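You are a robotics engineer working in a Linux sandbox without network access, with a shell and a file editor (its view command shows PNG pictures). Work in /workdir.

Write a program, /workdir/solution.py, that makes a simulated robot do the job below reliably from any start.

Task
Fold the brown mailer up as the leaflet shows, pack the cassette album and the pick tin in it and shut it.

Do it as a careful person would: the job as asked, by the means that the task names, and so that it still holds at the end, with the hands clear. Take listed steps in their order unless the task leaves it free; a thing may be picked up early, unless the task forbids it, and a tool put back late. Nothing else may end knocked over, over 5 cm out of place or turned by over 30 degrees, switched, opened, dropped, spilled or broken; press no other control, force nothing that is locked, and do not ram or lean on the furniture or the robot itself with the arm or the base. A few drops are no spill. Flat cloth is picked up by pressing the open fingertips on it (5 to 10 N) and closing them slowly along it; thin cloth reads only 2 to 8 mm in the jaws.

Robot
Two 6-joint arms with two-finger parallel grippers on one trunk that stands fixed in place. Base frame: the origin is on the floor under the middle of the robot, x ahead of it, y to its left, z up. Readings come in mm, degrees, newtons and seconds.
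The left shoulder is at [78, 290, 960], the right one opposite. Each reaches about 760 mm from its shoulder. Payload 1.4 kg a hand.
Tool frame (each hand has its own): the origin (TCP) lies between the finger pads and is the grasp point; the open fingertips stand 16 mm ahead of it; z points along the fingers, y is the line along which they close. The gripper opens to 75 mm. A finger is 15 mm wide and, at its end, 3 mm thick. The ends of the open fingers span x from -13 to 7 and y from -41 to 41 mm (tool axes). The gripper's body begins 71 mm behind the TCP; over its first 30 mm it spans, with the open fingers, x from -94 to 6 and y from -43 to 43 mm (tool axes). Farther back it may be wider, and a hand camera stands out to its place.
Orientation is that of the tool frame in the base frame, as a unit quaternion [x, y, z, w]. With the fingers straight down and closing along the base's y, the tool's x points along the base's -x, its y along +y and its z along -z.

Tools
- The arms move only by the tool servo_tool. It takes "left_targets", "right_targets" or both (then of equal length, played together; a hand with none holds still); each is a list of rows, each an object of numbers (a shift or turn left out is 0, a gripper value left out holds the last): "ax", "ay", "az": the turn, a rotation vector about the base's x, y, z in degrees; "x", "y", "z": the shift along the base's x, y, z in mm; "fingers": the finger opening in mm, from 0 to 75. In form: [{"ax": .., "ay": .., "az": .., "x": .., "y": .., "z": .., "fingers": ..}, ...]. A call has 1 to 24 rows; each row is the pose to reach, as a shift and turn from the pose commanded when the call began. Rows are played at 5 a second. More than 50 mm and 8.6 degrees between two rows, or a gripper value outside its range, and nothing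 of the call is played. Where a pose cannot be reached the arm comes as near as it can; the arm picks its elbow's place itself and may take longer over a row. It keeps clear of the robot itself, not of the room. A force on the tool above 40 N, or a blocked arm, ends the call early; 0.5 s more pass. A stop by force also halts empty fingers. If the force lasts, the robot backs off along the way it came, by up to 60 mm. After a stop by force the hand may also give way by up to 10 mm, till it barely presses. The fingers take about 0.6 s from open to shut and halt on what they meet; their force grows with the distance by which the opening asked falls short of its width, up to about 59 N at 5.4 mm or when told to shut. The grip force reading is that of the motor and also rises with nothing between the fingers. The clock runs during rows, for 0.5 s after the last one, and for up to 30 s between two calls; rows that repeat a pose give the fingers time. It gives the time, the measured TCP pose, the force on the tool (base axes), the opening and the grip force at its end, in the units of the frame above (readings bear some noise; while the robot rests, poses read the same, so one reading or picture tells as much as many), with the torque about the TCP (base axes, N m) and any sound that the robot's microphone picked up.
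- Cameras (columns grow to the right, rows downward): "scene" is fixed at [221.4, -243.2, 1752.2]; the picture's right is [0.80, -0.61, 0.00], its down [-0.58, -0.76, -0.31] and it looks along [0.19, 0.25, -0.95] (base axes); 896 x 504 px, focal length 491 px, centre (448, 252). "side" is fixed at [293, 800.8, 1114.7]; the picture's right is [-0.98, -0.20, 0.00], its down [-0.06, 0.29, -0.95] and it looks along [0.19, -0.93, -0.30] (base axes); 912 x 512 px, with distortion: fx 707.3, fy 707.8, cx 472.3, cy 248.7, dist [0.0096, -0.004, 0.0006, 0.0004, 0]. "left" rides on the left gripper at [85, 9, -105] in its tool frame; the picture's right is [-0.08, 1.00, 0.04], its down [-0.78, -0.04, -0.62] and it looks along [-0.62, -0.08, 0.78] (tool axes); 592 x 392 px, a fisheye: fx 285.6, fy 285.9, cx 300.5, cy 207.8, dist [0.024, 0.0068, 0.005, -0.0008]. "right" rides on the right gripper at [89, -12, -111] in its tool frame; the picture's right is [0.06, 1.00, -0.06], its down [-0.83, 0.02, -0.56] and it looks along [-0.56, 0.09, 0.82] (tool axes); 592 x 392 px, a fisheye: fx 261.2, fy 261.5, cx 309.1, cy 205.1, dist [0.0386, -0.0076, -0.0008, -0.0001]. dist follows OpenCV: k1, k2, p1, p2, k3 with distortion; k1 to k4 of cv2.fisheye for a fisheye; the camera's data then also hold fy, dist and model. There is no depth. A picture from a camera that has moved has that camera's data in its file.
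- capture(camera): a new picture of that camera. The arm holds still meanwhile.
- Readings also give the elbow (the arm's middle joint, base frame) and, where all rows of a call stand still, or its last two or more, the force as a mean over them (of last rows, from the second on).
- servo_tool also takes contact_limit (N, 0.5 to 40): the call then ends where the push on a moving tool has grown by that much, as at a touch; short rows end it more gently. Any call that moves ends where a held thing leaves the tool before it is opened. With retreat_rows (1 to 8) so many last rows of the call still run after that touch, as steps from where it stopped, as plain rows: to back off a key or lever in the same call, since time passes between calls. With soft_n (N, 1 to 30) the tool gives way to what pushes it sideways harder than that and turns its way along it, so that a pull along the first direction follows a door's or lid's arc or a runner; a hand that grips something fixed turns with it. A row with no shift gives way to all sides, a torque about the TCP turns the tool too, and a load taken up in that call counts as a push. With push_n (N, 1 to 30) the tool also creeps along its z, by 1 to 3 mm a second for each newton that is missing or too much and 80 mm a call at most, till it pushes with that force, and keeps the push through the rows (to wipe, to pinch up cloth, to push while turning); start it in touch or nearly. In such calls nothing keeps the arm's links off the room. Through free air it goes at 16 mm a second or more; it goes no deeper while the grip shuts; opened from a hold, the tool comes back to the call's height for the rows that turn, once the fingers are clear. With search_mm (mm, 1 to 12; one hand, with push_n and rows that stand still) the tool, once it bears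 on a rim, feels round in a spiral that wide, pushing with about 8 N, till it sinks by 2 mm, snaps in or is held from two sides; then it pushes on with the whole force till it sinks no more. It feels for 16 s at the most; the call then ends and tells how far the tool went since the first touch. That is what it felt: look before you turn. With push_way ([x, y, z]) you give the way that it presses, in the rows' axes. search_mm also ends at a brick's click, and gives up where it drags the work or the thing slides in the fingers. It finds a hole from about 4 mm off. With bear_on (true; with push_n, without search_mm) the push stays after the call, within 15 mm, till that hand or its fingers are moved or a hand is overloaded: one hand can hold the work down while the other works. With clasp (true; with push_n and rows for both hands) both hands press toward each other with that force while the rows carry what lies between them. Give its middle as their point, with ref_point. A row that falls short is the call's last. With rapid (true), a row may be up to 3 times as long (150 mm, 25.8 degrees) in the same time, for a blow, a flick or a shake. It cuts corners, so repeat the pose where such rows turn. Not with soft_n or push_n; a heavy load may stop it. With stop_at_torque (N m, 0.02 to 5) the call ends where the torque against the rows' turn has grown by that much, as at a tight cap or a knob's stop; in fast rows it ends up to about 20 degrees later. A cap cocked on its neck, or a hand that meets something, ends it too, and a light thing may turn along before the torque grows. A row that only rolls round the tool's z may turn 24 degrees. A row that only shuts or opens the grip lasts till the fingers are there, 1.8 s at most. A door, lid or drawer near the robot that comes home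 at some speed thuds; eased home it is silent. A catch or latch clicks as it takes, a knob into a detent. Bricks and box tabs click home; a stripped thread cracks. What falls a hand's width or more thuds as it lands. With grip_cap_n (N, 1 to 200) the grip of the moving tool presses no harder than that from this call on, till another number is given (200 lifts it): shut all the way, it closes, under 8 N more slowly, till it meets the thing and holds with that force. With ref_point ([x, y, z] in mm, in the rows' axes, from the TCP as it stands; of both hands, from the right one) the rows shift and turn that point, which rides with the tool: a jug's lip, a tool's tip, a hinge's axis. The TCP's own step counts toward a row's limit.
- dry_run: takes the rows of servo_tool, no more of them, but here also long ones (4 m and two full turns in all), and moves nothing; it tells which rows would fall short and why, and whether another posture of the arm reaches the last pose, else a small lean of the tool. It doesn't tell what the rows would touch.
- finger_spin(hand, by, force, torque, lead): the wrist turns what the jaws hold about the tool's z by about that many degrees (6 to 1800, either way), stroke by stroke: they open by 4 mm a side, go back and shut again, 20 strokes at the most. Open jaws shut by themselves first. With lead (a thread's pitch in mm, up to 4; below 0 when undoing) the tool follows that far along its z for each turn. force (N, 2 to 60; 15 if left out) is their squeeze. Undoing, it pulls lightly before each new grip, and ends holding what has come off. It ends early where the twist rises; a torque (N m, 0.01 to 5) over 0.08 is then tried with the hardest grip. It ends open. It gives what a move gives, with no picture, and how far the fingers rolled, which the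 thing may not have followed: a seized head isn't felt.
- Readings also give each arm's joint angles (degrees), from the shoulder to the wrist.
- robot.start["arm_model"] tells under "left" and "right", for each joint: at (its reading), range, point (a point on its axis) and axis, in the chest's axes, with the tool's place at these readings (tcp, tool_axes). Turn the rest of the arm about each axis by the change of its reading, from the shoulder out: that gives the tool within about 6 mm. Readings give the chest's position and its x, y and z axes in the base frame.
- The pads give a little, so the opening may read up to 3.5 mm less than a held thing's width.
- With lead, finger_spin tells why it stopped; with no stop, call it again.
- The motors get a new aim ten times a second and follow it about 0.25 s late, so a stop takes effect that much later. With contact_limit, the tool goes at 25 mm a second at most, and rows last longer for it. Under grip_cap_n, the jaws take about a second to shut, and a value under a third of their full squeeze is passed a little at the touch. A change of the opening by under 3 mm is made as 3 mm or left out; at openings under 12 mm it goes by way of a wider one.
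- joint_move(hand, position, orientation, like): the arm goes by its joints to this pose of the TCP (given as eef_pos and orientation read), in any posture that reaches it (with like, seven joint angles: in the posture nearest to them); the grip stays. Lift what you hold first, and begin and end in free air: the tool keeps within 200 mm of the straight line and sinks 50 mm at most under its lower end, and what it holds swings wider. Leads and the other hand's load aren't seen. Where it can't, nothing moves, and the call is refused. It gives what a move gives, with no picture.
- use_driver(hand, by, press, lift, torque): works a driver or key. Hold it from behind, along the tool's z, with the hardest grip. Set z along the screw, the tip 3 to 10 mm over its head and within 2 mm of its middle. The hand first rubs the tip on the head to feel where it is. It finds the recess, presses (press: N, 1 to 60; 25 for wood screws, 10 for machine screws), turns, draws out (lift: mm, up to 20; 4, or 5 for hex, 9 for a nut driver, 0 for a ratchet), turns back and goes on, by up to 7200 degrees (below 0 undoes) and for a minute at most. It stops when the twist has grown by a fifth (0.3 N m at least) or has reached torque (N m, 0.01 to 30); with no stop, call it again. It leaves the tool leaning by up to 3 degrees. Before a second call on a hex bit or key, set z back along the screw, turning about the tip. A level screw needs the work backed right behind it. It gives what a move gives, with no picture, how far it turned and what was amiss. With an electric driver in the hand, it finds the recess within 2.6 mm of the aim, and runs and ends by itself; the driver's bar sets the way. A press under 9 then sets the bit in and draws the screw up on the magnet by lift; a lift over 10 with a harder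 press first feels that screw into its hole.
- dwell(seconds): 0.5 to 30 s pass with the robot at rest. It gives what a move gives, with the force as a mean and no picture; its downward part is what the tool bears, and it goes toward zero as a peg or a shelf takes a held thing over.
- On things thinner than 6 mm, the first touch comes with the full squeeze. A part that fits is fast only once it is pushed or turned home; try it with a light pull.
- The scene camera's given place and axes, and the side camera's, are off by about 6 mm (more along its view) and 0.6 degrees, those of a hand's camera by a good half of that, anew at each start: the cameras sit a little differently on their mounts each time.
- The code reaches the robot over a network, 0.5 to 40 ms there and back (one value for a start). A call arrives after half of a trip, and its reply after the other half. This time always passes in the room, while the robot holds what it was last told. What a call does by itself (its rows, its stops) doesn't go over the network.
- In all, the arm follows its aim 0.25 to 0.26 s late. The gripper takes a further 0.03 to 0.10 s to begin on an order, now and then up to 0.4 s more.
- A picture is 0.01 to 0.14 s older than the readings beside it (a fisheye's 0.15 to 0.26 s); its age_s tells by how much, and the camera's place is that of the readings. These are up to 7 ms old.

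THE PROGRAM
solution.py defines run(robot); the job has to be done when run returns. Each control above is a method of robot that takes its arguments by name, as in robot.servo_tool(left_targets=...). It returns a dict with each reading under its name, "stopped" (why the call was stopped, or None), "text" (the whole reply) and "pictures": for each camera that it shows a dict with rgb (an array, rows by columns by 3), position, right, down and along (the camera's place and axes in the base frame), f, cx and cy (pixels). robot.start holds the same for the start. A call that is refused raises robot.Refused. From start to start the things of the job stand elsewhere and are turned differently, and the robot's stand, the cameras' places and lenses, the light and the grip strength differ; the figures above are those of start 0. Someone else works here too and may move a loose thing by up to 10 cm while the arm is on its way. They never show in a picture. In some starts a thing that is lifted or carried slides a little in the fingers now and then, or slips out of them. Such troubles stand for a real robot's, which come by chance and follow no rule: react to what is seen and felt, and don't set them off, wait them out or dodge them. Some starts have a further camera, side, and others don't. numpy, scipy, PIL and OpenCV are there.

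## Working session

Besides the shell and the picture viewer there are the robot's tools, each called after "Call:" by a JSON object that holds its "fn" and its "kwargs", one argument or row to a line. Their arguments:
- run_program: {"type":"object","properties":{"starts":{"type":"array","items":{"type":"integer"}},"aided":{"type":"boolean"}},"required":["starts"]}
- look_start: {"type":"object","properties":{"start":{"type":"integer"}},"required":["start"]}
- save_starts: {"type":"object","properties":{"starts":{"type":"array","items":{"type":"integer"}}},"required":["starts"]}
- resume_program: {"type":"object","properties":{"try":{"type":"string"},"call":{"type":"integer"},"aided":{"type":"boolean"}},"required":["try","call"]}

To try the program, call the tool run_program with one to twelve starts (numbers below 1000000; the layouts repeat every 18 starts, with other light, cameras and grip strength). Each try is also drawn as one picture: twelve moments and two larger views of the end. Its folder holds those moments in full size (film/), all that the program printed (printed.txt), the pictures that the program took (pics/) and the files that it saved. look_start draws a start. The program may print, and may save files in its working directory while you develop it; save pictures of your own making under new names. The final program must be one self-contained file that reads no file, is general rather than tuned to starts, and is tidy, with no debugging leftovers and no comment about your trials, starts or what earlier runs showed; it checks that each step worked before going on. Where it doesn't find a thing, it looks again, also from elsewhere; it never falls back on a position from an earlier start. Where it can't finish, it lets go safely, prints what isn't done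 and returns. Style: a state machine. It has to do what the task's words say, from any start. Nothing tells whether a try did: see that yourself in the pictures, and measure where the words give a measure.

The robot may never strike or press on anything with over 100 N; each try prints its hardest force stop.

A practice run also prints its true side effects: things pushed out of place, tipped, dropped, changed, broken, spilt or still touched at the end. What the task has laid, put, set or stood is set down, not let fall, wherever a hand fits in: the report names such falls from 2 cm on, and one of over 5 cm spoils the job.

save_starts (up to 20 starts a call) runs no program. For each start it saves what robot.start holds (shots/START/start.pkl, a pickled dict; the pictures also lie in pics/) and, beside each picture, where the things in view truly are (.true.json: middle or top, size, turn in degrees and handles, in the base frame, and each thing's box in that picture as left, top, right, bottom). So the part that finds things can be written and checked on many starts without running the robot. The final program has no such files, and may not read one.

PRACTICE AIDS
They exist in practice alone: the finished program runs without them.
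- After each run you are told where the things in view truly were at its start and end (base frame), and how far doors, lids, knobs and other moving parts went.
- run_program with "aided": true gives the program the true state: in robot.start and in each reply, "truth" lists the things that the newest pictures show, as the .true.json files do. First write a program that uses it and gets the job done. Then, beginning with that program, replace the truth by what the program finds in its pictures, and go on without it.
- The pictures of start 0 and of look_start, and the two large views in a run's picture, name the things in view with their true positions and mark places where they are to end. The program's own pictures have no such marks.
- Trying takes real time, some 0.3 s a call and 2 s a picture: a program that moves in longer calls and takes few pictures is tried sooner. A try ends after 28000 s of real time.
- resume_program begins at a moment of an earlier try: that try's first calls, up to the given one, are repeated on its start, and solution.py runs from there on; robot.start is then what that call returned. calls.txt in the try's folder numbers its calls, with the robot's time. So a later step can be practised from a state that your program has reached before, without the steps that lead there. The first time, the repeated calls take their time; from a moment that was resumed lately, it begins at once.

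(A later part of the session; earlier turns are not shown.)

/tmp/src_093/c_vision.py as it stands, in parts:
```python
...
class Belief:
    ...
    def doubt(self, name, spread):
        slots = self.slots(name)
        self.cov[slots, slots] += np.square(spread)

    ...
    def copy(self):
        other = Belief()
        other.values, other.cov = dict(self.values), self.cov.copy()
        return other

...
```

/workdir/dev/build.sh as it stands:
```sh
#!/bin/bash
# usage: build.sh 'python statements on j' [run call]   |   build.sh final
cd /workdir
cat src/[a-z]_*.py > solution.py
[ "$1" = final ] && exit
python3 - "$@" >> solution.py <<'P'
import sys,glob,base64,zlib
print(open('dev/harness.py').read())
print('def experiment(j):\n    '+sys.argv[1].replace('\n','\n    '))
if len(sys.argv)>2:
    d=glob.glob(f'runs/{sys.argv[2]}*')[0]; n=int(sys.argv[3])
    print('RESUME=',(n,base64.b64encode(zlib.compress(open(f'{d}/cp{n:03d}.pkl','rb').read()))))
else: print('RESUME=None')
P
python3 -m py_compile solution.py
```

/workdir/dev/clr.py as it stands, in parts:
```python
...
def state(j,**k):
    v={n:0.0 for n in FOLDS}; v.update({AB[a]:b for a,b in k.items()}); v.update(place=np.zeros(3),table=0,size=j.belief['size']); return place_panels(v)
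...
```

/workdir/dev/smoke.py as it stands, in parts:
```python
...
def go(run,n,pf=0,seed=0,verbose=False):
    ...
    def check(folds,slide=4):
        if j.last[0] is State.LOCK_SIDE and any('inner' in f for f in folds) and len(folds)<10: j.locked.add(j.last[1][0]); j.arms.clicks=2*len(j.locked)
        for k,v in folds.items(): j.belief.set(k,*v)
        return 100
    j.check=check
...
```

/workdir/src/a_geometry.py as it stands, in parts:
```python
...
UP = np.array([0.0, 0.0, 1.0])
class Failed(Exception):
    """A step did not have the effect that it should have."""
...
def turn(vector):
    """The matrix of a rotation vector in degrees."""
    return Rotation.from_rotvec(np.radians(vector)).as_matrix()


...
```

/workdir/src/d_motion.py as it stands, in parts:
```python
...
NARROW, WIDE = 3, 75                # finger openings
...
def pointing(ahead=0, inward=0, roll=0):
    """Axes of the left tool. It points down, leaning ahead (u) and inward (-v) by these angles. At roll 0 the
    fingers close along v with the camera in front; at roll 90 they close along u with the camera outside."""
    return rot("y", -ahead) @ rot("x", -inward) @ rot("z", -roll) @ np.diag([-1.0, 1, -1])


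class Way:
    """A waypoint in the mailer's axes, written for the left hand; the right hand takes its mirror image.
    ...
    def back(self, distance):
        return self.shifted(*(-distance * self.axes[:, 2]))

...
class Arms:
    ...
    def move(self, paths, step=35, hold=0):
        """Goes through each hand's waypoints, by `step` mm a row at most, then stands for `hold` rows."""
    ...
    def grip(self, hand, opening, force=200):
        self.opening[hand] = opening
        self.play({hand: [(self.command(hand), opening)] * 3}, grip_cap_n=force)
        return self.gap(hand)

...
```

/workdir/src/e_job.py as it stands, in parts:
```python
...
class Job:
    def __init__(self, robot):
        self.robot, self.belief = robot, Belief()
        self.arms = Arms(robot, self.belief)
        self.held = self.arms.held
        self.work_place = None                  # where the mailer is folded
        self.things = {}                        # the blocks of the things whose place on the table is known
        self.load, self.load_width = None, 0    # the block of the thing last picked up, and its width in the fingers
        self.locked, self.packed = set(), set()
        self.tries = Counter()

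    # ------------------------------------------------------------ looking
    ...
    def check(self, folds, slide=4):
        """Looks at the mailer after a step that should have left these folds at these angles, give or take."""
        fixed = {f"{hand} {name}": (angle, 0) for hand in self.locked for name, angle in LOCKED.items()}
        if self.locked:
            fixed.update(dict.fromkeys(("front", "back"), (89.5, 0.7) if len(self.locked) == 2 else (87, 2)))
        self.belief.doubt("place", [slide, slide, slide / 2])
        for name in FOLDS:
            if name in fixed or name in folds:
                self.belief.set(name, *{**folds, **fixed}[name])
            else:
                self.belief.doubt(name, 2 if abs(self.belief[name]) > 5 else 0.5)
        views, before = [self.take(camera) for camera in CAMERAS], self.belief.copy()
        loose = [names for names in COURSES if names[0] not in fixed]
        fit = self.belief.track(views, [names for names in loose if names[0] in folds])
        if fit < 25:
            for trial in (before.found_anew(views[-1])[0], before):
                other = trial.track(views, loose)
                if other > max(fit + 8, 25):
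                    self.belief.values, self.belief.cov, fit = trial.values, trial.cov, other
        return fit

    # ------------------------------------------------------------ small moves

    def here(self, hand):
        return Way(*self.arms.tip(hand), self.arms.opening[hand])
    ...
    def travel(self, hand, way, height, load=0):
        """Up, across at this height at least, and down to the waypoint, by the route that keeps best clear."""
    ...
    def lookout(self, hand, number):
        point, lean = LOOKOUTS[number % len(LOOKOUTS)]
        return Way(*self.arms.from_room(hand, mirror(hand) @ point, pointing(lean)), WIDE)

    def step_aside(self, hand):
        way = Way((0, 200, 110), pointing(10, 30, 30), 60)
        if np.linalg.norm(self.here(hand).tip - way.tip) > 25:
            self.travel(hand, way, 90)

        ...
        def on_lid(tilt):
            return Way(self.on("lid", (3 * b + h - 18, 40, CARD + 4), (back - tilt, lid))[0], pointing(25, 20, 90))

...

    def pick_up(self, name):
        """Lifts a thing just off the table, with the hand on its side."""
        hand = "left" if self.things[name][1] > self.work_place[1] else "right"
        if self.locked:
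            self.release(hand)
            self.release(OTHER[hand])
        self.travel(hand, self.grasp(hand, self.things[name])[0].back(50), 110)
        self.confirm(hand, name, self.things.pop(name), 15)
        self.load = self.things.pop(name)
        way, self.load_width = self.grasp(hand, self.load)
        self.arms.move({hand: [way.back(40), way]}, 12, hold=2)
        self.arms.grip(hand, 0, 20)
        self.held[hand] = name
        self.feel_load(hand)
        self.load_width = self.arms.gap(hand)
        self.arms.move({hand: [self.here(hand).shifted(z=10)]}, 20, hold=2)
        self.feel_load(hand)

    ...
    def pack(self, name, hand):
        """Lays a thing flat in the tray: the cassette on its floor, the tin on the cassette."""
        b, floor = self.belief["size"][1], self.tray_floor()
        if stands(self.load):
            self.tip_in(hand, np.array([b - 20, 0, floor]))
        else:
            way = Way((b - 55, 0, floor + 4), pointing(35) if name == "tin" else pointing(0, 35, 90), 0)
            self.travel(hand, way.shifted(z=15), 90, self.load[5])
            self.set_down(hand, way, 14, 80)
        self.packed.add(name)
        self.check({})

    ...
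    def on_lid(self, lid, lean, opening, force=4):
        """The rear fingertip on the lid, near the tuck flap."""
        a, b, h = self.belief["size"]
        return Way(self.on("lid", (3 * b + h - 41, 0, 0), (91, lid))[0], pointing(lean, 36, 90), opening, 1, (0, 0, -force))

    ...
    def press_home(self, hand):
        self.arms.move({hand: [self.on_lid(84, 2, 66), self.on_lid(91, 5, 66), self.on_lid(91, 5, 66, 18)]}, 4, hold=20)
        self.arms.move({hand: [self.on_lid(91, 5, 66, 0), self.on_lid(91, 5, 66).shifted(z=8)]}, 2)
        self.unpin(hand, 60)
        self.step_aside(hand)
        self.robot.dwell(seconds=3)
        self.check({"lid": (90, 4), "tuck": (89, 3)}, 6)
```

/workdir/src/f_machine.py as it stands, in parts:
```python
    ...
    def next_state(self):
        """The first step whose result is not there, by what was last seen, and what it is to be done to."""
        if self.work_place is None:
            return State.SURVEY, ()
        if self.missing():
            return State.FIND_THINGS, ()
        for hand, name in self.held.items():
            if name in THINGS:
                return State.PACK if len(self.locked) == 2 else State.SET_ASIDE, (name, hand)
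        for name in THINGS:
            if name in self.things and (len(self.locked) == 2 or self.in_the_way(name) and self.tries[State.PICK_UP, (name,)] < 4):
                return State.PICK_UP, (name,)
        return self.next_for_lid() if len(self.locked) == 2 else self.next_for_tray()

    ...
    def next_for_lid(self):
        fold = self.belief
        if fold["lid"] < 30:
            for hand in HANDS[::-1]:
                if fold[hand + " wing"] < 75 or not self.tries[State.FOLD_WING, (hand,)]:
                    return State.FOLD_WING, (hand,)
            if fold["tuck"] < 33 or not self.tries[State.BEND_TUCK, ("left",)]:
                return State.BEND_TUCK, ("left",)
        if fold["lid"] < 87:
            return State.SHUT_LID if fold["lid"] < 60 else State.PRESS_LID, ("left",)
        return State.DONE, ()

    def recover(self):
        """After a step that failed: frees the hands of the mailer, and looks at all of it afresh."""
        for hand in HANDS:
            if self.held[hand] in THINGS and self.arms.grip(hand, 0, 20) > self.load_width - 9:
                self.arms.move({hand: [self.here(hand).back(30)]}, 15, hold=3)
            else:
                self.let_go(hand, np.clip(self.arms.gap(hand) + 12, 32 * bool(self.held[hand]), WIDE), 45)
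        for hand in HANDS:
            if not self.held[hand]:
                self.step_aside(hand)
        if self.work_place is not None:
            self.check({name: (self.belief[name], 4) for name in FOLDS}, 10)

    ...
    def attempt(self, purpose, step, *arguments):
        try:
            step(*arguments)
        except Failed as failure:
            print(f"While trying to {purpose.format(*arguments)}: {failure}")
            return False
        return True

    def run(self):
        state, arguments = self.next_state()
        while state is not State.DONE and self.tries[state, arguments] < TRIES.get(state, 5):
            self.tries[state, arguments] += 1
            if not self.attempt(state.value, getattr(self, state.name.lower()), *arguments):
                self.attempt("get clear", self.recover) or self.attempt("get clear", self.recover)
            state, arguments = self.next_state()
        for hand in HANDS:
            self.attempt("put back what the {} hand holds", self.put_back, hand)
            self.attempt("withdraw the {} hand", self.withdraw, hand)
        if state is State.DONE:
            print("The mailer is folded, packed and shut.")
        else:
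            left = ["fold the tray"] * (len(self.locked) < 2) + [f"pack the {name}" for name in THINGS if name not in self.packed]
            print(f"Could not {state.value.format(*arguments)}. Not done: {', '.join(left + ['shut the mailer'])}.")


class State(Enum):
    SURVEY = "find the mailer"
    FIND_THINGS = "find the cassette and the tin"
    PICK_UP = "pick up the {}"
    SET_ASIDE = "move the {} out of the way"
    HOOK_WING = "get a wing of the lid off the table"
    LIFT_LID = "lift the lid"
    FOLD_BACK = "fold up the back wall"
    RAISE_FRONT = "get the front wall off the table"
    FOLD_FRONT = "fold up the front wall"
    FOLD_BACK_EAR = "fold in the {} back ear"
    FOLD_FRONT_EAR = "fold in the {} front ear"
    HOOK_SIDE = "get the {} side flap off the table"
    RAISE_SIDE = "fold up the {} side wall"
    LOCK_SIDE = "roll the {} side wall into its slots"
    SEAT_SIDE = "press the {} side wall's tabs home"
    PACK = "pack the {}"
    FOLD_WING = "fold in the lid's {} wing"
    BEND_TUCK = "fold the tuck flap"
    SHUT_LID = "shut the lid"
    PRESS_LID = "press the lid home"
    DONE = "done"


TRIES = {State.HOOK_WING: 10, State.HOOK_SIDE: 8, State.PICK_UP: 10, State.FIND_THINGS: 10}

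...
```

View /workdir/v/a.png

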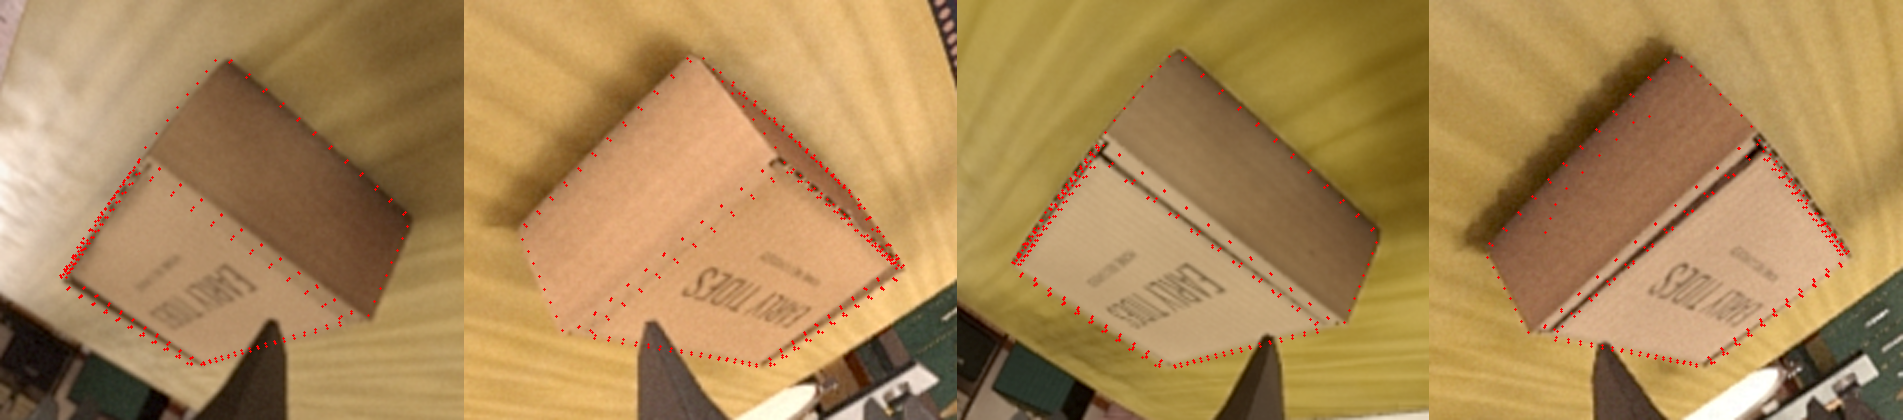

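```bash
cd /workdir; python3 - <<'P'
from dev.ed import *
F='/workdir/src/f_machine.py'
rep('self.on_lid(91, 5, 66), self.on_lid(91, 5, 66, 18)]}, 4, hold=20)','self.on_lid(91, 5, 66), self.on_lid(91, 5, 66, 8)]}, 4, hold=10)')
rep('''        if fold["lid"] < 87:
            return State.SHUT_LID if fold["lid"] < 60 else State.PRESS_LID, ("left",)
''','''        if fold["lid"] < 60:
            return State.SHUT_LID, ("left",)
        if fold["back"] + fold["lid"] < (180 if self.tries[State.PRESS_LID, ("left",)] < 2 else 177):
            return State.PRESS_LID, ("left",)
''',F)
rep('''                    self.belief.values, self.belief.cov, fit = trial.values, trial.cov, other
        return fit
''','''                    self.belief.values, self.belief.cov, fit = trial.values, trial.cov, other
        if fit < -20:
            self.belief.values, self.belief.cov = known.values, known.cov
            raise Failed("the mailer is not to be made out")
        return fit
''')
rep('''        self.belief.doubt("place", [slide, slide, slide / 2])
''','''        self.belief.doubt("place", [slide, slide, slide / 2])
        known = self.belief.copy()
''')
rep('''        self.tries = Counter()
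''','''        self.tries, self.failures = Counter(), 0        # how often each step was begun, and how many failed in a row
''')
rep('''        if self.work_place is None:
            return State.SURVEY, ()
''','''        if self.failures:
            return State.RECOVER, ()
        if self.work_place is None:
            return State.SURVEY, ()
''',F)
rep('''            if not self.held[hand]:
                self.step_aside(hand)
''','''            if not self.held[hand] and self.failures == 1:
                self.step_aside(hand)
            elif not self.held[hand]:
                self.travel(hand, self.lookout(hand, self.failures + 1), 130)
''',F)
rep('''            if not self.attempt(state.value, getattr(self, state.name.lower()), *arguments):
                self.attempt("get clear", self.recover) or self.attempt("get clear", self.recover)
''','''            worked = self.attempt(state.value, getattr(self, state.name.lower()), *arguments)
            self.failures = 0 if worked else self.failures + 1
''',F)
rep('''< TRIES.get(state, 5):''','''< TRIES.get(state, 5) and self.failures < 5:''',F)
rep('''    DONE = "done"''','''    RECOVER = "get clear of the mailer and look at it"
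    DONE = "done"''',F)
rep('State.FIND_THINGS: 10}','State.FIND_THINGS: 10, State.RECOVER: 30}',F)
rep('''        self.arms.move({hand: [way.back(40), way]}, 12, hold=2)
        self.arms.grip(hand, 0, 20)
''','''        if self.load_width < WIDE - 12:
            self.arms.move({hand: [way.back(40), way]}, 12, hold=2)
        else:
            self.straddle(hand, way)
        self.arms.grip(hand, 0, 20)
''')
rep('''    def pick_up(self, name):''','''    def straddle(self, hand, way):
        """Gets the fingers about a thing that barely fits between them: one goes down first and nudges it."""
        across = way.axes[:, 1]
        ways = [Way(way.tip + (nudge - self.load_width / 2) * across, turn(tilt * np.cross(across, UP)) @ way.axes, WIDE, -1)
                for nudge, tilt in ((-12, 16), (3, 16), (9, 0))]
        self.arms.move({hand: [ways[0].back(40), ways[0]]}, 12)
        self.arms.move({hand: ways[1:]}, 2, hold=2)

    def pick_up(self, name):''')
rep('''            way = Way((b - 55, 0, floor + 4), pointing(35) if name == "tin" else pointing(0, 35, 90), 0)
''','''            u, axes = (b - 55, pointing(35)) if name == "tin" else (0, pointing(0, 35, 90))
            way = Way((u, 0, floor + 4), axes, 0)
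''')
P
python3 -m dev.smoke 2>&1 | grep -v 'stopped: force' | cut -c1-200 | tail; dev/build.sh 'j.run()'
```

```text
0 PICK_UP cassette; 4 SET_ASIDE cassette left; 9 PICK_UP cassette; 13 SET_ASIDE cassette left; 18 PICK_UP cassette; 22 SET_ASIDE cassette left; 27 PICK_UP cassette; 31 SET_ASIDE cassette left; 36 HOOK
294
Could not press the lid home. Not done: shut the mailer.
268
Could not press the lid home. Not done: shut the mailer.
423
Could not get clear of the mailer and look at it. Not done: fold the tray, pack the cassette, pack the tin, shut the mailer.
32
Could not get clear of the mailer and look at it. Not done: fold the tray, pack the cassette, pack the tin, shut the mailer.
107
```

```bash
cd /workdir; sed -i "s/        return 100/        if len(j.locked)==2: j.belief.set('back',91,1)\n        return 100/" dev/smoke.py; tail -4 solution.py | cut -c1-80
```

```text
def experiment(j):
    j.run()
RESUME=None
```

Call:
{"fn": "run_program", "kwargs": {
  "starts": [18,19,20,21,24,25,27,29,30,31,33,34],
  "aided": true
}}

```text
start 18: the program ran to its end; ended at 799 s after 381 calls; force stops 0; side effects: none; picture: runs/096_start18/film.png
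truly, at the start (base frame, mm): brown mailer middle [386.0, 23.0, 739.0], turned -93.0 degrees; cassette album middle [509.0, 304.0, 771.0], turned -88.0 degrees; brown mailer inside top [390.0, 23.0, 740.0], turned -93.0 degrees; pick tin middle [470.0, -324.0, 746.0], turned 140.0 degrees; brown mailer right front ear middle [296.0, -93.0, 739.0], turned to -0.0 degrees (shut 90.0, open 0.0); brown mailer right outer wall middle [380.0, -104.0, 739.0], turned to -0.0 degrees (shut 90.0, open 0.0); brown mailer right wall top middle [378.0, -137.0, 739.0], turned to 0.0 degrees (shut 90.0, open 0.0); brown mailer right inner wall middle [377.0, -169.0, 739.0], turned to 0.0 degrees (shut 90.0, open 0.0); brown mailer left front ear middle [308.0, 147.0, 739.0], turned to -0.0 degrees (shut 90.0, open 0.0); brown mailer left outer wall middle [393.0, 151.0, 739.0], turned to -0.0 degrees (shut 90.0, open 0.0); brown mailer front wall middle [301.0, 27.0, 739.0], turned to 0.0 degrees (shut 90.0, open 0.0); brown mailer left wall top middle [394.0, 183.0, 739.0], turned to 0.0 degrees (shut 90.0, open 0.0); brown mailer right back ear middle [465.0, -101.0, 739.0], turned to 0.0 degrees (shut 90.0, open 0.0); brown mailer left inner wall middle [396.0, 215.0, 739.0], turned to 0.0 degrees (shut 90.0, open 0.0); brown mailer left back ear middle [477.0, 139.0, 739.0], turned to 0.0 degrees (shut 90.0, open 0.0); brown mailer back wall middle [472.0, 19.0, 739.0], turned to -0.0 degrees (shut 90.0, open 0.0)
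truly, at the end (base frame, mm): brown mailer middle [400.0, 1.0, 739.0], turned -88.0 degrees; cassette album middle [412.0, 1.0, 749.0], turned 92.0 degrees; brown mailer inside top [404.0, 1.0, 740.0], turned -88.0 degrees; pick tin middle [406.0, 4.0, 766.0], turned -177.0 degrees; brown mailer left wall top middle [396.0, 96.0, 798.0], turned to 79.9 degrees (shut 90.0, open 0.0); brown mailer left front ear middle [364.0, 95.0, 767.0], turned to 89.5 degrees (shut 90.0, open 0.0); brown mailer left outer wall middle [396.0, 99.0, 768.0], turned to 89.6 degrees (shut 90.0, open 0.0); brown mailer left inner wall middle [396.0, 92.0, 770.0], turned to 99.3 degrees (shut 90.0, open 0.0); brown mailer left lid wing middle [396.0, 88.0, 774.0], turned to 89.0 degrees (shut 90.0, open 0.0); brown mailer right wall top middle [404.0, -94.0, 798.0], turned to 80.2 degrees (shut 90.0, open 0.0); brown mailer left back ear middle [427.0, 97.0, 766.0], turned to 89.5 degrees (shut 90.0, open 0.0); brown mailer right front ear middle [372.0, -95.0, 767.0], turned to 89.5 degrees (shut 90.0, open 0.0); brown mailer right outer wall middle [404.0, -97.0, 768.0], turned to 89.6 degrees (shut 90.0, open 0.0); brown mailer right inner wall middle [404.0, -90.0, 770.0], turned to 99.0 degrees (shut 90.0, open 0.0); brown mailer right lid wing middle [404.0, -86.0, 774.0], turned to 89.0 degrees (shut 90.0, open 0.0); brown mailer right back ear middle [435.0, -93.0, 766.0], turned to 89.5 degrees (shut 90.0, open 0.0)
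truly, parts that move: brown mailer right front ear turns from 90 (shut) to 0 (open) degrees: -0 at the start, -41.3 to 154.1 on the way, 89.5 at the end; brown mailer right outer wall turns from 90 (shut) to 0 (open) degrees: -0 at the start, -0 to 90.4 on the way, 89.6 at the end; brown mailer right wall top turns from 90 (shut) to 0 (open) degrees: 0 at the start, 0 to 104.5 on the way, 80.2 at the end; brown mailer right inner wall turns from 90 (shut) to 0 (open) degrees: 0 at the start, -3.6 to 110.1 on the way, 99 at the end; brown mailer left front ear turns from 90 (shut) to 0 (open) degrees: -0 at the start, -41.3 to 159.8 on the way, 89.5 at the end; brown mailer left outer wall turns from 90 (shut) to 0 (open) degrees: -0 at the start, -0.1 to 90.5 on the way, 89.6 at the end; brown mailer front wall turns from 90 (shut) to 0 (open) degrees: 0 at the start, 0 to 150.1 on the way, 89.3 at the end; brown mailer left wall top turns from 90 (shut) to 0 (open) degrees: 0 at the start, -0.1 to 100.8 on the way, 79.9 at the end

start 19: the program ran to its end; ended at 867 s after 394 calls; force stops 1, the hardest at 40 N; side effects: none; picture: runs/096_start19/film.png
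truly, at the start (base frame, mm): brown mailer middle [449.0, -113.0, 750.0], turned -90.0 degrees; cassette album middle [571.0, 206.0, 782.0], turned -89.0 degrees; brown mailer inside top [453.0, -113.0, 751.0], turned -90.0 degrees; pick tin middle [613.0, -450.0, 756.0], turned -142.0 degrees; brown mailer right front ear middle [363.0, -228.0, 750.0], turned to -0.0 degrees (shut 90.0, open 0.0); brown mailer front wall middle [361.0, -114.0, 750.0], turned to 0.0 degrees (shut 90.0, open 0.0); brown mailer right outer wall middle [450.0, -235.0, 750.0], turned to -0.0 degrees (shut 90.0, open 0.0); brown mailer right wall top middle [450.0, -268.0, 750.0], turned to 0.0 degrees (shut 90.0, open 0.0); brown mailer right inner wall middle [451.0, -301.0, 750.0], turned to 0.0 degrees (shut 90.0, open 0.0); brown mailer right back ear middle [537.0, -226.0, 750.0], turned to 0.0 degrees (shut 90.0, open 0.0); brown mailer left front ear middle [361.0, 0.0, 750.0], turned to -0.0 degrees (shut 90.0, open 0.0); brown mailer back wall middle [538.0, -112.0, 750.0], turned to -0.0 degrees (shut 90.0, open 0.0); brown mailer left outer wall middle [448.0, 8.0, 750.0], turned to -0.0 degrees (shut 90.0, open 0.0); brown mailer left wall top middle [448.0, 42.0, 750.0], turned to 0.0 degrees (shut 90.0, open 0.0); brown mailer right lid wing middle [627.0, -214.0, 750.0], turned to 0.0 degrees (shut 90.0, open 0.0); brown mailer left back ear middle [535.0, 1.0, 750.0], turned to 0.0 degrees (shut 90.0, open 0.0)
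truly, at the end (base frame, mm): brown mailer middle [432.0, -5.0, 750.0], turned -87.0 degrees; cassette album middle [443.0, -9.0, 760.0], turned -89.0 degrees; brown mailer inside top [436.0, -4.0, 751.0], turned -87.0 degrees; pick tin middle [441.0, -5.0, 776.0], turned -179.0 degrees; brown mailer right front ear middle [403.0, -94.0, 779.0], turned to 89.5 degrees (shut 90.0, open 0.0); brown mailer right wall top middle [436.0, -93.0, 810.0], turned to 79.7 degrees (shut 90.0, open 0.0); brown mailer right lid wing middle [490.0, -100.0, 869.0], turned to 34.5 degrees (shut 90.0, open 0.0); brown mailer left wall top middle [428.0, 84.0, 810.0], turned to 80.7 degrees (shut 90.0, open 0.0); brown mailer left lid wing middle [493.0, 100.0, 867.0], turned to 0.0 degrees (shut 90.0, open 0.0); brown mailer left front ear middle [395.0, 82.0, 779.0], turned to 89.5 degrees (shut 90.0, open 0.0); brown mailer right outer wall middle [436.0, -96.0, 780.0], turned to 89.6 degrees (shut 90.0, open 0.0); brown mailer left outer wall middle [428.0, 87.0, 780.0], turned to 89.6 degrees (shut 90.0, open 0.0); brown mailer right inner wall middle [436.0, -89.0, 781.0], turned to 99.5 degrees (shut 90.0, open 0.0); brown mailer left inner wall middle [428.0, 80.0, 781.0], turned to 98.5 degrees (shut 90.0, open 0.0); brown mailer right back ear middle [468.0, -91.0, 778.0], turned to 89.5 degrees (shut 90.0, open 0.0); brown mailer left back ear middle [460.0, 85.0, 778.0], turned to 89.5 degrees (shut 90.0, open 0.0)
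truly, parts that move: brown mailer right front ear turns from 90 (shut) to 0 (open) degrees: -0 at the start, -33.2 to 155.8 on the way, 89.5 at the end; brown mailer front wall turns from 90 (shut) to 0 (open) degrees: 0 at the start, 0 to 148.2 on the way, 89.2 at the end; brown mailer right outer wall turns from 90 (shut) to 0 (open) degrees: -0 at the start, -0 to 90.4 on the way, 89.6 at the end; brown mailer right wall top turns from 90 (shut) to 0 (open) degrees: 0 at the start, 0 to 101.4 on the way, 79.7 at the end; brown mailer right inner wall turns from 90 (shut) to 0 (open) degrees: 0 at the start, -3.5 to 108 on the way, 99.5 at the end; brown mailer right back ear turns from 90 (shut) to 0 (open) degrees: 0 at the start, -25.9 to 151.8 on the way, 89.5 at the end; brown mailer left front ear turns from 90 (shut) to 0 (open) degrees: -0 at the start, -33.2 to 154.7 on the way, 89.5 at the end; brown mailer back wall turns from 90 (shut) to 0 (open) degrees: -0 at the start, -0 to 145.7 on the way, 90.7 at the end

start 20: the program ran to its end; ended at 843 s after 409 calls; force stops 0; side effects: none; picture: runs/096_start20/film.png
truly, at the start (base frame, mm): brown mailer middle [336.0, 31.0, 732.0], turned -83.0 degrees; cassette album middle [438.0, 333.0, 764.0], turned -77.0 degrees; brown mailer inside top [340.0, 31.0, 733.0], turned -83.0 degrees; pick tin middle [485.0, -270.0, 738.0], turned -80.0 degrees; brown mailer right wall top middle [356.0, -123.0, 732.0], turned to 0.0 degrees (shut 90.0, open 0.0); brown mailer right outer wall middle [352.0, -93.0, 732.0], turned to -0.0 degrees (shut 90.0, open 0.0); brown mailer right front ear middle [267.0, -99.0, 732.0], turned to -0.0 degrees (shut 90.0, open 0.0); brown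 mailer right inner wall middle [360.0, -154.0, 732.0], turned to 0.0 degrees (shut 90.0, open 0.0); brown mailer right back ear middle [436.0, -77.0, 732.0], turned to 0.0 degrees (shut 90.0, open 0.0); brown mailer front wall middle [251.0, 20.0, 732.0], turned to 0.0 degrees (shut 90.0, open 0.0); brown mailer back wall middle [422.0, 42.0, 732.0], turned to -0.0 degrees (shut 90.0, open 0.0); brown mailer right lid wing middle [521.0, -52.0, 732.0], turned to 0.0 degrees (shut 90.0, open 0.0); brown mailer lid middle [506.0, 53.0, 732.0], turned to -0.0 degrees (shut 90.0, open 0.0); brown mailer left front ear middle [236.0, 139.0, 732.0], turned to -0.0 degrees (shut 90.0, open 0.0); brown mailer left outer wall middle [320.0, 155.0, 732.0], turned to -0.0 degrees (shut 90.0, open 0.0); brown mailer left back ear middle [405.0, 161.0, 732.0], turned to 0.0 degrees (shut 90.0, open 0.0)
truly, at the end (base frame, mm): brown mailer middle [408.0, 11.0, 732.0], turned -92.0 degrees; cassette album middle [426.0, 11.0, 742.0], turned -95.0 degrees; brown mailer inside top [412.0, 10.0, 733.0], turned -92.0 degrees; pick tin middle [408.0, 12.0, 758.0], turned 2.0 degrees; brown mailer left wall top middle [412.0, 105.0, 788.0], turned to 79.9 degrees (shut 90.0, open 0.0); brown mailer left front ear middle [379.0, 106.0, 759.0], turned to 89.5 degrees (shut 90.0, open 0.0); brown mailer left outer wall middle [412.0, 108.0, 760.0], turned to 89.6 degrees (shut 90.0, open 0.0); brown mailer right wall top middle [404.0, -83.0, 788.0], turned to 79.9 degrees (shut 90.0, open 0.0); brown mailer left inner wall middle [412.0, 101.0, 761.0], turned to 99.2 degrees (shut 90.0, open 0.0); brown mailer left lid wing middle [412.0, 97.0, 765.0], turned to 88.9 degrees (shut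 90.0, open 0.0); brown mailer right front ear middle [371.0, -82.0, 759.0], turned to 89.5 degrees (shut 90.0, open 0.0); brown mailer right outer wall middle [404.0, -87.0, 760.0], turned to 89.6 degrees (shut 90.0, open 0.0); brown mailer left back ear middle [444.0, 103.0, 758.0], turned to 89.5 degrees (shut 90.0, open 0.0); brown mailer right inner wall middle [404.0, -80.0, 761.0], turned to 99.2 degrees (shut 90.0, open 0.0); brown mailer right lid wing middle [405.0, -76.0, 765.0], turned to 88.9 degrees (shut 90.0, open 0.0); brown mailer right back ear middle [436.0, -85.0, 758.0], turned to 89.5 degrees (shut 90.0, open 0.0)
truly, parts that move: brown mailer right wall top turns from 90 (shut) to 0 (open) degrees: 0 at the start, 0 to 102.8 on the way, 79.9 at the end; brown mailer right outer wall turns from 90 (shut) to 0 (open) degrees: -0 at the start, -0 to 90.8 on the way, 89.6 at the end; brown mailer right front ear turns from 90 (shut) to 0 (open) degrees: -0 at the start, -27.9 to 153.8 on the way, 89.5 at the end; brown mailer right inner wall turns from 90 (shut) to 0 (open) degrees: 0 at the start, -3.5 to 108.9 on the way, 99.2 at the end; brown mailer right back ear turns from 90 (shut) to 0 (open) degrees: 0 at the start, -12.9 to 151.8 on the way, 89.5 at the end; brown mailer front wall turns from 90 (shut) to 0 (open) degrees: 0 at the start, 0 to 146.4 on the way, 89.2 at the end; brown mailer back wall turns from 90 (shut) to 0 (open) degrees: -0 at the start, -0 to 140.9 on the way, 91.2 at the end; brown mailer right lid wing turns from 90 (shut) to 0 (open) degrees: 0 at the start, -1.8 to 162.7 on the way, 88.9 at the end

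start 21: the program ran to its end; ended at 778 s after 372 calls; force stops 0; side effects: none; picture: runs/096_start21/film.png
truly, at the start (base frame, mm): brown mailer middle [350.0, 1.0, 741.0], turned -86.0 degrees; cassette album middle [410.0, 318.0, 773.0], turned -92.0 degrees; brown mailer inside top [353.0, 1.0, 742.0], turned -86.0 degrees; pick tin middle [463.0, -319.0, 747.0], turned 129.0 degrees; brown mailer left front ear middle [260.0, 118.0, 741.0], turned to -0.0 degrees (shut 90.0, open 0.0); brown mailer front wall middle [267.0, -4.0, 741.0], turned to 0.0 degrees (shut 90.0, open 0.0); brown mailer left outer wall middle [342.0, 130.0, 741.0], turned to -0.0 degrees (shut 90.0, open 0.0); brown mailer left wall top middle [340.0, 161.0, 741.0], turned to 0.0 degrees (shut 90.0, open 0.0); brown mailer left inner wall middle [338.0, 191.0, 741.0], turned to 0.0 degrees (shut 90.0, open 0.0); brown mailer left back ear middle [424.0, 128.0, 741.0], turned to 0.0 degrees (shut 90.0, open 0.0); brown mailer back wall middle [433.0, 6.0, 741.0], turned to -0.0 degrees (shut 90.0, open 0.0); brown mailer right front ear middle [275.0, -126.0, 741.0], turned to -0.0 degrees (shut 90.0, open 0.0); brown mailer right outer wall middle [358.0, -127.0, 741.0], turned to -0.0 degrees (shut 90.0, open 0.0); brown mailer left lid wing middle [509.0, 121.0, 741.0], turned to 0.0 degrees (shut 90.0, open 0.0); brown mailer right wall top middle [360.0, -158.0, 741.0], turned to 0.0 degrees (shut 90.0, open 0.0); brown mailer lid middle [515.0, 11.0, 741.0], turned to -0.0 degrees (shut 90.0, open 0.0)
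truly, at the end (base frame, mm): brown mailer middle [403.0, 5.0, 741.0], turned -87.0 degrees; cassette album middle [416.0, 4.0, 751.0], turned -88.0 degrees; brown mailer inside top [407.0, 5.0, 742.0], turned -87.0 degrees; pick tin middle [408.0, 2.0, 768.0], turned -178.0 degrees; brown mailer left wall top middle [398.0, 102.0, 797.0], turned to 79.9 degrees (shut 90.0, open 0.0); brown mailer left front ear middle [367.0, 101.0, 767.0], turned to 89.5 degrees (shut 90.0, open 0.0); brown mailer right wall top middle [408.0, -93.0, 797.0], turned to 80.2 degrees (shut 90.0, open 0.0); brown mailer right front ear middle [377.0, -94.0, 767.0], turned to 89.5 degrees (shut 90.0, open 0.0); brown mailer left outer wall middle [398.0, 106.0, 769.0], turned to 89.6 degrees (shut 90.0, open 0.0); brown mailer left inner wall middle [398.0, 99.0, 770.0], turned to 99.3 degrees (shut 90.0, open 0.0); brown mailer right outer wall middle [408.0, -96.0, 769.0], turned to 89.6 degrees (shut 90.0, open 0.0); brown mailer left lid wing middle [399.0, 95.0, 774.0], turned to 88.9 degrees (shut 90.0, open 0.0); brown mailer right inner wall middle [408.0, -89.0, 770.0], turned to 98.9 degrees (shut 90.0, open 0.0); brown mailer left back ear middle [428.0, 104.0, 767.0], turned to 89.5 degrees (shut 90.0, open 0.0); brown mailer right lid wing middle [408.0, -85.0, 774.0], turned to 88.9 degrees (shut 90.0, open 0.0); brown mailer right back ear middle [438.0, -91.0, 767.0], turned to 89.5 degrees (shut 90.0, open 0.0)
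truly, parts that move: brown mailer left front ear turns from 90 (shut) to 0 (open) degrees: -0 at the start, -28.2 to 156.4 on the way, 89.5 at the end; brown mailer front wall turns from 90 (shut) to 0 (open) degrees: 0 at the start, 0 to 147.1 on the way, 89.3 at the end; brown mailer left outer wall turns from 90 (shut) to 0 (open) degrees: -0 at the start, -0 to 90.5 on the way, 89.6 at the end; brown mailer left wall top turns from 90 (shut) to 0 (open) degrees: 0 at the start, 0 to 102 on the way, 79.9 at the end; brown mailer left inner wall turns from 90 (shut) to 0 (open) degrees: 0 at the start, -3.4 to 109.2 on the way, 99.3 at the end; brown mailer left back ear turns from 90 (shut) to 0 (open) degrees: 0 at the start, -0.9 to 153 on the way, 89.5 at the end; brown mailer back wall turns from 90 (shut) to 0 (open) degrees: -0 at the start, -0 to 140.1 on the way, 91 at the end; brown mailer right front ear turns from 90 (shut) to 0 (open) degrees: -0 at the start, -28.2 to 155.9 on the way, 89.5 at the end

start 24: the program ran to its end; ended at 378 s after 208 calls; force stops 0; side effects: none; picture: runs/096_start24/film.png
truly, at the start (base frame, mm): brown mailer middle [357.0, 89.0, 749.0], turned -93.0 degrees; cassette album middle [508.0, 390.0, 781.0], turned -86.0 degrees; brown mailer inside top [361.0, 89.0, 750.0], turned -93.0 degrees; pick tin middle [443.0, -272.0, 755.0], turned -27.0 degrees; brown mailer right inner wall middle [346.0, -90.0, 749.0], turned to 0.0 degrees (shut 90.0, open 0.0); brown mailer right wall top middle [348.0, -59.0, 749.0], turned to 0.0 degrees (shut 90.0, open 0.0); brown mailer right outer wall middle [350.0, -28.0, 749.0], turned to 0.0 degrees (shut 90.0, open 0.0); brown mailer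 right front ear middle [261.0, -18.0, 749.0], turned to -0.0 degrees (shut 90.0, open 0.0); brown mailer right back ear middle [440.0, -29.0, 749.0], turned to 0.0 degrees (shut 90.0, open 0.0); brown mailer front wall middle [266.0, 94.0, 749.0], turned to 0.0 degrees (shut 90.0, open 0.0); brown mailer back wall middle [448.0, 83.0, 749.0], turned to -0.0 degrees (shut 90.0, open 0.0); brown mailer right lid wing middle [532.0, -20.0, 749.0], turned to 0.0 degrees (shut 90.0, open 0.0); brown mailer lid middle [537.0, 78.0, 749.0], turned to -0.0 degrees (shut 90.0, open 0.0); brown mailer left outer wall middle [364.0, 206.0, 749.0], turned to 0.0 degrees (shut 90.0, open 0.0); brown mailer left front ear middle [274.0, 207.0, 749.0], turned to -0.0 degrees (shut 90.0, open 0.0); brown mailer left back ear middle [453.0, 196.0, 749.0], turned to 0.0 degrees (shut 90.0, open 0.0)
truly, at the end (base frame, mm): brown mailer middle [369.0, 86.0, 749.0], turned -94.0 degrees; cassette album middle [508.0, 390.0, 781.0], turned -86.0 degrees; brown mailer inside top [374.0, 86.0, 750.0], turned -94.0 degrees; pick tin middle [442.0, -325.0, 755.0], turned 1.0 degrees; brown mailer left inner wall middle [383.0, 265.0, 749.0], turned to -0.0 degrees (shut 90.0, open 0.0); brown mailer left wall top middle [381.0, 234.0, 749.0], turned to -0.0 degrees (shut 90.0, open 0.0); brown mailer left front ear middle [289.0, 206.0, 749.0], turned to 0.0 degrees (shut 90.0, open 0.0); brown mailer left outer wall middle [378.0, 203.0, 749.0], turned to 0.0 degrees (shut 90.0, open 0.0); brown mailer left back ear middle [468.0, 192.0, 749.0], turned to 0.1 degrees (shut 90.0, open 0.0); brown mailer front wall middle [279.0, 93.0, 749.0], turned to 0.0 degrees (shut 90.0, open 0.0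); brown mailer right inner wall middle [355.0, -92.0, 749.0], turned to -0.0 degrees (shut 90.0, open 0.0); brown mailer right wall top middle [358.0, -61.0, 749.0], turned to -0.0 degrees (shut 90.0, open 0.0); brown mailer left lid wing middle [558.0, 170.0, 749.0], turned to 0.0 degrees (shut 90.0, open 0.0); brown mailer back wall middle [460.0, 79.0, 749.0], turned to -0.0 degrees (shut 90.0, open 0.0); brown mailer right outer wall middle [360.0, -30.0, 749.0], turned to 0.0 degrees (shut 90.0, open 0.0); brown mailer right front ear middle [271.0, -19.0, 749.0], turned to 0.0 degrees (shut 90.0, open 0.0)
truly, parts that move: brown mailer right inner wall turns from 90 (shut) to 0 (open) degrees: 0 at the start, 0 to 0 on the way, -0 at the end; brown mailer right wall top turns from 90 (shut) to 0 (open) degrees: 0 at the start, 0 to 0 on the way, -0 at the end; brown mailer right outer wall turns from 90 (shut) to 0 (open) degrees: 0 at the start, 0 to 0 on the way, 0 at the end; brown mailer right front ear turns from 90 (shut) to 0 (open) degrees: -0 at the start, -0 to -0 on the way, 0 at the end; brown mailer right back ear turns from 90 (shut) to 0 (open) degrees: 0 at the start, 0 to 0 on the way, 0 at the end; brown mailer front wall turns from 90 (shut) to 0 (open) degrees: 0 at the start, 0 to 0 on the way, 0 at the end; brown mailer back wall turns from 90 (shut) to 0 (open) degrees: -0 at the start, -0 to -0 on the way, -0 at the end; brown mailer right lid wing turns from 90 (shut) to 0 (open) degrees: 0 at the start, 0 to 1.3 on the way, 0.2 at the end

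start 25: the program ran to its end; ended at 764 s after 359 calls; force stops 0; side effects: none; picture: runs/096_start25/film.png
truly, at the start (base frame, mm): brown mailer middle [359.0, -78.0, 732.0], turned -80.0 degrees; cassette album middle [421.0, 233.0, 763.0], turned -89.0 degrees; brown mailer inside top [363.0, -77.0, 734.0], turned -80.0 degrees; pick tin middle [465.0, -437.0, 738.0], turned 109.0 degrees; brown mailer left wall top middle [332.0, 83.0, 732.0], turned to 0.0 degrees (shut 90.0, open 0.0); brown mailer left inner wall middle [327.0, 115.0, 732.0], turned to 0.0 degrees (shut 90.0, open 0.0); brown mailer left outer wall middle [337.0, 51.0, 732.0], turned to -0.0 degrees (shut 90.0, open 0.0); brown mailer left front ear middle [256.0, 28.0, 732.0], turned to -0.0 degrees (shut 90.0, open 0.0); brown mailer left back ear middle [422.0, 56.0, 732.0], turned to 0.0 degrees (shut 90.0, open 0.0); brown mailer front wall middle [275.0, -92.0, 732.0], turned to 0.0 degrees (shut 90.0, open 0.0); brown mailer left lid wing middle [509.0, 60.0, 732.0], turned to 0.0 degrees (shut 90.0, open 0.0); brown mailer back wall middle [444.0, -64.0, 732.0], turned to -0.0 degrees (shut 90.0, open 0.0); brown mailer lid middle [527.0, -50.0, 732.0], turned to -0.0 degrees (shut 90.0, open 0.0); brown mailer right outer wall middle [381.0, -207.0, 732.0], turned to -0.0 degrees (shut 90.0, open 0.0); brown mailer right front ear middle [296.0, -212.0, 732.0], turned to -0.0 degrees (shut 90.0, open 0.0); brown mailer right back ear middle [463.0, -184.0, 732.0], turned to 0.0 degrees (shut 90.0, open 0.0)
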